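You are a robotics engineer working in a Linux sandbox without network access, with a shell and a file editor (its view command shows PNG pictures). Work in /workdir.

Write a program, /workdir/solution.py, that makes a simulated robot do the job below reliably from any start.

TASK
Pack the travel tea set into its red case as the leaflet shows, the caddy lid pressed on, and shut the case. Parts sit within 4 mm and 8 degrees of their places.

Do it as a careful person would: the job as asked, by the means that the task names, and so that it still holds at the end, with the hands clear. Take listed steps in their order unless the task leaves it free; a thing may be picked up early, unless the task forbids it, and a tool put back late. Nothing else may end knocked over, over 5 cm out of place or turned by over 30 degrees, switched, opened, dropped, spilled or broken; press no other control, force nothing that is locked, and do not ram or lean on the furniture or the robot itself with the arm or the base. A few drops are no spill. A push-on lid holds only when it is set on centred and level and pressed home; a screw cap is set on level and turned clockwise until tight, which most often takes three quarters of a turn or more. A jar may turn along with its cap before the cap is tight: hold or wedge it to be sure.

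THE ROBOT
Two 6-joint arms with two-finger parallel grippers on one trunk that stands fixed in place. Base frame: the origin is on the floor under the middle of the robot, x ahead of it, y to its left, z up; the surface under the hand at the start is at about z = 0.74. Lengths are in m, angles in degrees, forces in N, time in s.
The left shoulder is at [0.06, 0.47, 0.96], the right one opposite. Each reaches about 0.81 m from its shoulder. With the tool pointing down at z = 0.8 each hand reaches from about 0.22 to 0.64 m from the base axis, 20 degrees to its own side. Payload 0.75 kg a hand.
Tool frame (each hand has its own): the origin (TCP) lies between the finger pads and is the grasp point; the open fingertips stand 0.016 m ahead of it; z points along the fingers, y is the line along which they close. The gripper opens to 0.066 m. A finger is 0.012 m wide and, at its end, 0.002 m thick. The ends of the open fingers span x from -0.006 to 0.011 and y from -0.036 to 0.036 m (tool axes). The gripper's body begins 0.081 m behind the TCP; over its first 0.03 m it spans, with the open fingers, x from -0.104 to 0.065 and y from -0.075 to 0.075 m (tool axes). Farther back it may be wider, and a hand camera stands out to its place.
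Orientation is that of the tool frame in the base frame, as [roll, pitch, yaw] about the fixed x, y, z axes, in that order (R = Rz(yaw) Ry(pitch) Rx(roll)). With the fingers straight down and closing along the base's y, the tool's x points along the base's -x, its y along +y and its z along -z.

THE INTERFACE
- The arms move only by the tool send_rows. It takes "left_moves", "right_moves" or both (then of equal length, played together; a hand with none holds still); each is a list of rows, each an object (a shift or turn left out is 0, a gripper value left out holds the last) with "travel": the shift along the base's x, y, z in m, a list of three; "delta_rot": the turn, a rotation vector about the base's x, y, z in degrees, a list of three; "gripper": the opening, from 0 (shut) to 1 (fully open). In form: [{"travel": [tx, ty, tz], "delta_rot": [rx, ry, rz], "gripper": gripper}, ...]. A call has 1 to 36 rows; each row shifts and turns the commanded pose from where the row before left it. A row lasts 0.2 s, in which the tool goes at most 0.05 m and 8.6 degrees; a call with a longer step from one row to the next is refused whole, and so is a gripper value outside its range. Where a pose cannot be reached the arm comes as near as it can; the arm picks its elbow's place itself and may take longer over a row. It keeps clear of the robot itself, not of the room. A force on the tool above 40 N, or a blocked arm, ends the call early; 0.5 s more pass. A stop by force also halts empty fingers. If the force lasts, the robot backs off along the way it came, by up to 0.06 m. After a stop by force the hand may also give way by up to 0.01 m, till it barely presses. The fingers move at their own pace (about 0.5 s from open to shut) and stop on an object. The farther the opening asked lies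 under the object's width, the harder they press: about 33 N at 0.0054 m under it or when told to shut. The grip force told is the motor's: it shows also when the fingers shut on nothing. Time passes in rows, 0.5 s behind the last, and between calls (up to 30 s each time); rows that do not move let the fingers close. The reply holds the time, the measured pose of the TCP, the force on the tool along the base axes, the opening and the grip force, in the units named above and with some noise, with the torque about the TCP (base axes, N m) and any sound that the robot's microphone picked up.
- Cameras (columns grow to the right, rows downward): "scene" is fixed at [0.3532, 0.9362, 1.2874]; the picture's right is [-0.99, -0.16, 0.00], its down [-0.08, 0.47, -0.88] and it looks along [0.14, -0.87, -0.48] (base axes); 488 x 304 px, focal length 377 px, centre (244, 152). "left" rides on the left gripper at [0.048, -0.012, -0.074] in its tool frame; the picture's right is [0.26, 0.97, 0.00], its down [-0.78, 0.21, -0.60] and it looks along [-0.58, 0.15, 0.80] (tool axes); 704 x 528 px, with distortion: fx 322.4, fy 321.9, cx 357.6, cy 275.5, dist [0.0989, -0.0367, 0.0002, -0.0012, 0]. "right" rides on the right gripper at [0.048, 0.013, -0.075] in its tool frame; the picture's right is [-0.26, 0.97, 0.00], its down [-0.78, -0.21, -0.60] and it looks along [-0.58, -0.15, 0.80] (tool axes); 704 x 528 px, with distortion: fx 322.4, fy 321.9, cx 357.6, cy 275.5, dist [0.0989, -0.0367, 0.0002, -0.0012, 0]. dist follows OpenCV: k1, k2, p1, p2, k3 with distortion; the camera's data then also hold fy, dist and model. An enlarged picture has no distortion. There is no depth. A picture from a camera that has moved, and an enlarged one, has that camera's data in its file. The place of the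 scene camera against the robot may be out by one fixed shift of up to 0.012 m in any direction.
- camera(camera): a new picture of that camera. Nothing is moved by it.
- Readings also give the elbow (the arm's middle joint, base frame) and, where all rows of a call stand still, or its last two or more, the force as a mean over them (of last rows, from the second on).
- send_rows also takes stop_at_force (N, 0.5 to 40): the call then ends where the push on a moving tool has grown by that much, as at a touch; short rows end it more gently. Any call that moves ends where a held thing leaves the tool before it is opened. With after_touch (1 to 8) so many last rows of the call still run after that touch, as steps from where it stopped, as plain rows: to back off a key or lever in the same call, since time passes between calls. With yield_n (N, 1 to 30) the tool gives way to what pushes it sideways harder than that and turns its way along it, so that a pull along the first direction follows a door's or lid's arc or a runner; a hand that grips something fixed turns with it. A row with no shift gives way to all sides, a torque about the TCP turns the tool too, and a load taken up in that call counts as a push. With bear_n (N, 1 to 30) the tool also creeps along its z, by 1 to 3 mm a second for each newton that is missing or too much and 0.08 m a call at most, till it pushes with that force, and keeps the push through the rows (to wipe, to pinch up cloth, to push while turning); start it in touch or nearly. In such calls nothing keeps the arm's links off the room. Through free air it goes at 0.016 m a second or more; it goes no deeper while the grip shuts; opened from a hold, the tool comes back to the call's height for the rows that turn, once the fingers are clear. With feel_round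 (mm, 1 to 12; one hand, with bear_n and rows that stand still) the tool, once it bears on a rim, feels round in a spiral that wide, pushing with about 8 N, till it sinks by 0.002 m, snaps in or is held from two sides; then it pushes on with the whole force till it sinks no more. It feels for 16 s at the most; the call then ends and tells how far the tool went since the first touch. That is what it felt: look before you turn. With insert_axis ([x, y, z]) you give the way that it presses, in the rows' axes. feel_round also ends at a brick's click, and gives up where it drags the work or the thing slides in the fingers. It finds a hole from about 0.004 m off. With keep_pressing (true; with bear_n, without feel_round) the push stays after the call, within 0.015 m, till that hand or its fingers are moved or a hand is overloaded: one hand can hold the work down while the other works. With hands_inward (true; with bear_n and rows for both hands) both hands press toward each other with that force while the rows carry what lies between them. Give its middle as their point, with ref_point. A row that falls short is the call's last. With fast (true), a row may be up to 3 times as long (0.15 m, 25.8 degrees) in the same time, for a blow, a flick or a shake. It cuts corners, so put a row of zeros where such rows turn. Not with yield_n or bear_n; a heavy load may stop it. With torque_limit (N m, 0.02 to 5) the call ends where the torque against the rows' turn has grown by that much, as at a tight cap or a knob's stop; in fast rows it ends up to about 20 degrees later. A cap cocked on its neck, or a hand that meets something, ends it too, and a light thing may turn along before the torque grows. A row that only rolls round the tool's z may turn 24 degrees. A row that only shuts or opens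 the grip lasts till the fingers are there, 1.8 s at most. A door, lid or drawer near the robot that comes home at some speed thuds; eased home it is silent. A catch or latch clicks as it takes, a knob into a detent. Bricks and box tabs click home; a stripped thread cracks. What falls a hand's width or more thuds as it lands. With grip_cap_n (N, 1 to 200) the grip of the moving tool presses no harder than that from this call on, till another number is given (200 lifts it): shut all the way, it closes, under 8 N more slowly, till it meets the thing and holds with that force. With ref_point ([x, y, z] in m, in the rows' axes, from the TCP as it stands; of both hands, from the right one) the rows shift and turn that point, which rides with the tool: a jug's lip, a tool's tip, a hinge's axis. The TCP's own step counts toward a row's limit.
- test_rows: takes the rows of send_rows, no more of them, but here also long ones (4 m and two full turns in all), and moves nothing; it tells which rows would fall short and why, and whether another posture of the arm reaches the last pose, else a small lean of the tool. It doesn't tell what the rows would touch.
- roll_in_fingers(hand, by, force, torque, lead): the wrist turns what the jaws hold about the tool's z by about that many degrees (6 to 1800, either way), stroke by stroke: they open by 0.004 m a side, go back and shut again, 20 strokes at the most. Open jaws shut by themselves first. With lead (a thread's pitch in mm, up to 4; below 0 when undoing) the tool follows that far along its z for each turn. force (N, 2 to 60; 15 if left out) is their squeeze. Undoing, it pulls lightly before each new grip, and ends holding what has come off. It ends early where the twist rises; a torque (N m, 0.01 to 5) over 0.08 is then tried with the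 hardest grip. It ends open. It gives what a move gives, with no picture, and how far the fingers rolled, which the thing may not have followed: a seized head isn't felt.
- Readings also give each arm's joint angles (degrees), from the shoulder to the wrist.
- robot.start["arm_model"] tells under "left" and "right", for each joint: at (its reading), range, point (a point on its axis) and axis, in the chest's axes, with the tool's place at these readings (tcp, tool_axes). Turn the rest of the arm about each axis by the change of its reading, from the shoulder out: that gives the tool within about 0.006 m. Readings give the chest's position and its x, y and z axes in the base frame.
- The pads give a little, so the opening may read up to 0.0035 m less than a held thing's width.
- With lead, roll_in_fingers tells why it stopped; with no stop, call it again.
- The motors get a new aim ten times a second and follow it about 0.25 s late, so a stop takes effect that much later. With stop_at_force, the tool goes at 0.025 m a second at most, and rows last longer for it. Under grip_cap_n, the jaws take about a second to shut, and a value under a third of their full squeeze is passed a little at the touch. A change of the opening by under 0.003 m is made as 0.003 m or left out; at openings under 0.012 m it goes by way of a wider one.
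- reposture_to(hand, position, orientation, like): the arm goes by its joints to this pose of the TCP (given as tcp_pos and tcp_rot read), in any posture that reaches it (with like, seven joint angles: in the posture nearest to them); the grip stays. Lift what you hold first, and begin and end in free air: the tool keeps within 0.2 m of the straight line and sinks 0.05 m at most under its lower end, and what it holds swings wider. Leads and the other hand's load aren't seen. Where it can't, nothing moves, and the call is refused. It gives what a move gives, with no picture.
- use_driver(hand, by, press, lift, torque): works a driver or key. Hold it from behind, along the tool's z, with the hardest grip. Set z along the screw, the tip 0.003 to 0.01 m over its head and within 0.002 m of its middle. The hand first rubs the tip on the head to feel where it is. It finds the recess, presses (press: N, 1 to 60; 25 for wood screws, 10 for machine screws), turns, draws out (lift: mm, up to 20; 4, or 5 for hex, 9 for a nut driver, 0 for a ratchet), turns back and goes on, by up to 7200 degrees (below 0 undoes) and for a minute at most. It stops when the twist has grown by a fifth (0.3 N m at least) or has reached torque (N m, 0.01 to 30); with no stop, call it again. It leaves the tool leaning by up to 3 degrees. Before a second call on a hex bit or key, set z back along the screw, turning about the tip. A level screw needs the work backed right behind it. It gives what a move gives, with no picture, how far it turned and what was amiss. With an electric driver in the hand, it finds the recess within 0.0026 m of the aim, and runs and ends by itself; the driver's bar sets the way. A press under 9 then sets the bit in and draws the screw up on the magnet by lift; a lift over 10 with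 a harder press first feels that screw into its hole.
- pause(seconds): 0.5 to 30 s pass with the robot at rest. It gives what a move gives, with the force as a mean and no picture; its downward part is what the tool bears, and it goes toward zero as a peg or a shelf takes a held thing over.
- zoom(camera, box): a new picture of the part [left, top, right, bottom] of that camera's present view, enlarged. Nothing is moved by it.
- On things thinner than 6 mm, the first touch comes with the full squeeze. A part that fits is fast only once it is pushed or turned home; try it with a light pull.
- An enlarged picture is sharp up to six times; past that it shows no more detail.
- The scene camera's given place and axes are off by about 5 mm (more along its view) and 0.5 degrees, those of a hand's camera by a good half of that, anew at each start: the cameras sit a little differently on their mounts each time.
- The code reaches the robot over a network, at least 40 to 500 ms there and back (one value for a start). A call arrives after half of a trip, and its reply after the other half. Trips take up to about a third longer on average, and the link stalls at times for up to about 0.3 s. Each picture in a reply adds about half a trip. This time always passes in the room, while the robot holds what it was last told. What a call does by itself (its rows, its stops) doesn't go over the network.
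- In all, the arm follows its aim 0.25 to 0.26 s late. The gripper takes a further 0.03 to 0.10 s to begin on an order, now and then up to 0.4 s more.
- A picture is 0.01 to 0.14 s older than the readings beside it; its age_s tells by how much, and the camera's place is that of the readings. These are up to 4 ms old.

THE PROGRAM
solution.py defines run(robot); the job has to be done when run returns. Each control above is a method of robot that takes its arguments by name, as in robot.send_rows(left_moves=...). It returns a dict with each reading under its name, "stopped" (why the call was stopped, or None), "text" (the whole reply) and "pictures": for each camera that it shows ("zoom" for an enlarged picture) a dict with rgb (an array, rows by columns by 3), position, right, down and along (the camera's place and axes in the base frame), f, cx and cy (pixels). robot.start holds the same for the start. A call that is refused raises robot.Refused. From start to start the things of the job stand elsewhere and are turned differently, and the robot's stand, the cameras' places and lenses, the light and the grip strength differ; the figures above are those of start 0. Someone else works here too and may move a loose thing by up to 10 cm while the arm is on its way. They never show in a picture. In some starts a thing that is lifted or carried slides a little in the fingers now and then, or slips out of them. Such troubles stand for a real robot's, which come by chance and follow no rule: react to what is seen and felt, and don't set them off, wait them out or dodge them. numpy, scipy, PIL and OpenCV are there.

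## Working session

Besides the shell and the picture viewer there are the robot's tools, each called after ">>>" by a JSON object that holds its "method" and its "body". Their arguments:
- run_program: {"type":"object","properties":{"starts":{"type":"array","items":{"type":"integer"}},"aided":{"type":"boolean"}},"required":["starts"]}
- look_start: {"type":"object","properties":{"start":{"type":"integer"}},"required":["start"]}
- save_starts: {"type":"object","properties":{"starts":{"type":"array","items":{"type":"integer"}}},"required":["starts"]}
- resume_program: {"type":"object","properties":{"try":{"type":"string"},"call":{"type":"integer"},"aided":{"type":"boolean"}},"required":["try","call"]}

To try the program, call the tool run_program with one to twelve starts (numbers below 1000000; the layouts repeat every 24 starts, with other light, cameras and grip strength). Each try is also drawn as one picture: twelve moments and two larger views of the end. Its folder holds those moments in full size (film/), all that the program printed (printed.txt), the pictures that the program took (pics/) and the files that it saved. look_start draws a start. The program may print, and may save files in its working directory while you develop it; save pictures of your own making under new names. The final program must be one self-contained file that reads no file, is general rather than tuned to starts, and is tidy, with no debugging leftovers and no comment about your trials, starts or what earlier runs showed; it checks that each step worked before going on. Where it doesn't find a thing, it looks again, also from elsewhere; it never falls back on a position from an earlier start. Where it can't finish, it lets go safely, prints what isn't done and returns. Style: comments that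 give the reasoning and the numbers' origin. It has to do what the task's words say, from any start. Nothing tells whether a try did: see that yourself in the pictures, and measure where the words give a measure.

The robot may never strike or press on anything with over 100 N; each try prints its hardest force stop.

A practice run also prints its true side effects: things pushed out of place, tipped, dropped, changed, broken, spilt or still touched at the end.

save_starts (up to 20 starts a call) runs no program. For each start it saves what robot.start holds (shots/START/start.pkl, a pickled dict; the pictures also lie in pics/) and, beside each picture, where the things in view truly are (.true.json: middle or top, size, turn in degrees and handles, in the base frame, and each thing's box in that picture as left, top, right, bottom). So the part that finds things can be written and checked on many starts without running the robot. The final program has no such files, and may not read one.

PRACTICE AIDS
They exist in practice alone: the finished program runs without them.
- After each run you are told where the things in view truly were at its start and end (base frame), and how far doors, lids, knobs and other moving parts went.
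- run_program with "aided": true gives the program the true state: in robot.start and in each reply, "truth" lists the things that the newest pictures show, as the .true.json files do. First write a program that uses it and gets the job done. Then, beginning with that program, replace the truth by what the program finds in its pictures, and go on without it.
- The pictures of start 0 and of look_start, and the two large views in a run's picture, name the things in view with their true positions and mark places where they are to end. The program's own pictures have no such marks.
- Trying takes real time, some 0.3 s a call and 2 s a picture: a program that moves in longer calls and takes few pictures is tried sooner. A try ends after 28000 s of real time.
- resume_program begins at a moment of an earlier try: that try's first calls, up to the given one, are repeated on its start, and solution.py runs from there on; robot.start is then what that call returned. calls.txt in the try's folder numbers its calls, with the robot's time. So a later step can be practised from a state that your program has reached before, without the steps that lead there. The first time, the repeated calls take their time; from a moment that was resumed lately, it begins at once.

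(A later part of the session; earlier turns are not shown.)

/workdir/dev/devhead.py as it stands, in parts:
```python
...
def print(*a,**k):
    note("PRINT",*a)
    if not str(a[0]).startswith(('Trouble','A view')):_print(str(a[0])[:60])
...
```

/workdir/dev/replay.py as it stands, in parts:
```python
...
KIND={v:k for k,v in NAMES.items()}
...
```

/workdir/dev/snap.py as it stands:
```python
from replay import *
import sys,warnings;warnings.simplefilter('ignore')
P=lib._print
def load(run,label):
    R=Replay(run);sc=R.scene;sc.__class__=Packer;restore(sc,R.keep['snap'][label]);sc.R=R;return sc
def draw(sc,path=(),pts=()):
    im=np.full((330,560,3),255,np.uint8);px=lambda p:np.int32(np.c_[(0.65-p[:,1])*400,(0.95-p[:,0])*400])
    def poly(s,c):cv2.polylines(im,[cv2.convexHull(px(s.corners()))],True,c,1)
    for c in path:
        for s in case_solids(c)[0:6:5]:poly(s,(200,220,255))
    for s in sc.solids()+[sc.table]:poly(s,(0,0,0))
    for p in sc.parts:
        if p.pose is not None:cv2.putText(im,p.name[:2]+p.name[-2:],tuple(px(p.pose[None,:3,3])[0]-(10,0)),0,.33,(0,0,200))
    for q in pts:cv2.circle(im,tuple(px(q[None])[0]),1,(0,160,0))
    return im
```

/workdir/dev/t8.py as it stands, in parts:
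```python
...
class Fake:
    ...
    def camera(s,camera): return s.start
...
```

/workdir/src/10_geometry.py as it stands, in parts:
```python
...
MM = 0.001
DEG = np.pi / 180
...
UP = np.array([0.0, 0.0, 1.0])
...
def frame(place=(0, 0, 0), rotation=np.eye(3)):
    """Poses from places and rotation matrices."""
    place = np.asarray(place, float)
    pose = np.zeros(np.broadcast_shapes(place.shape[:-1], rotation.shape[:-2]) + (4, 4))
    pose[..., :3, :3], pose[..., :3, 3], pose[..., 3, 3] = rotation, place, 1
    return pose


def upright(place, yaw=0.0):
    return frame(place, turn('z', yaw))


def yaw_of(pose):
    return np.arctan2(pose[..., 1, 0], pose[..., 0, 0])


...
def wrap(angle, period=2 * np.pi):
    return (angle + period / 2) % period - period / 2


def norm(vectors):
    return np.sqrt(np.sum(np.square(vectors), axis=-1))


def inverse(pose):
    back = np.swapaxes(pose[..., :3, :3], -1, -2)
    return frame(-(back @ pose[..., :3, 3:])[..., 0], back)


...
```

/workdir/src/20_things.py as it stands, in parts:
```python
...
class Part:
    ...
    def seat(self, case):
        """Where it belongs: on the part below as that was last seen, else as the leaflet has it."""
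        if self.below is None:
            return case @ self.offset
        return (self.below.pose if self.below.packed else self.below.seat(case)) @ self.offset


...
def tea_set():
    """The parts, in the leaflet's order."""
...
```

View /tmp/stop.png

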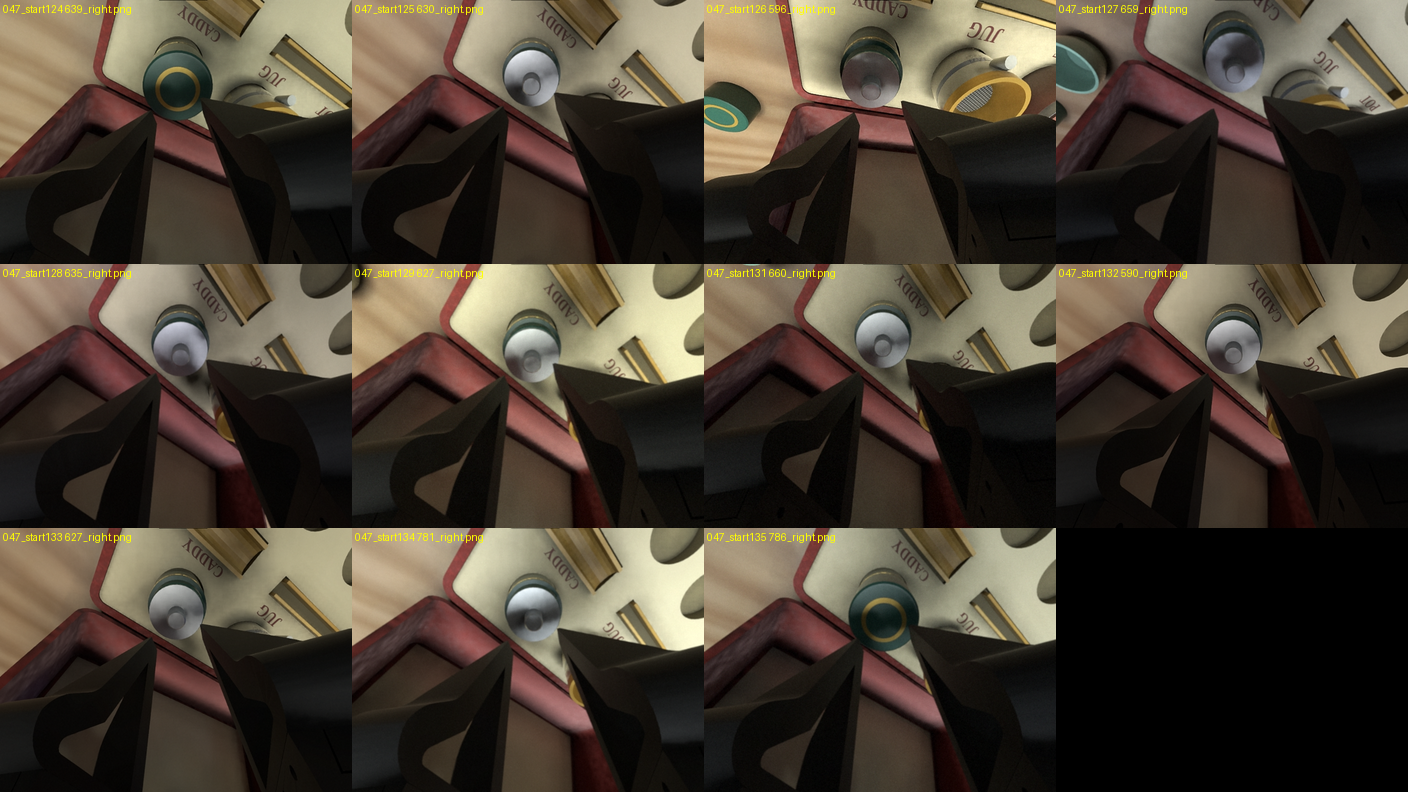

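View /tmp/last.png

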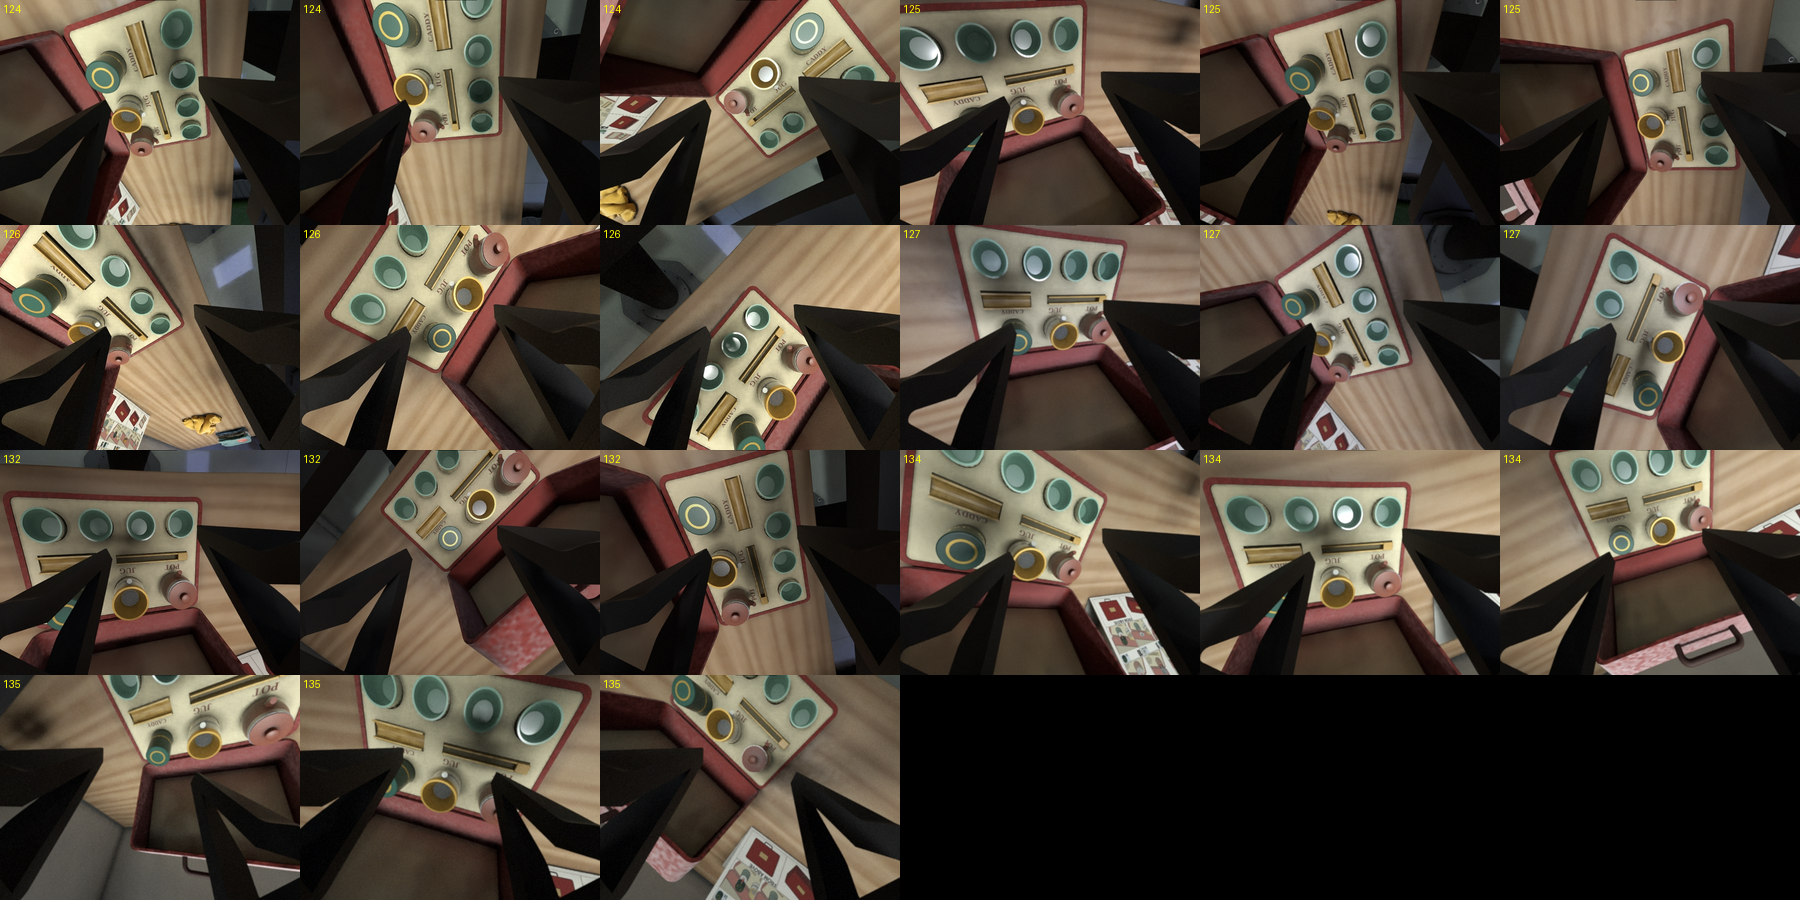

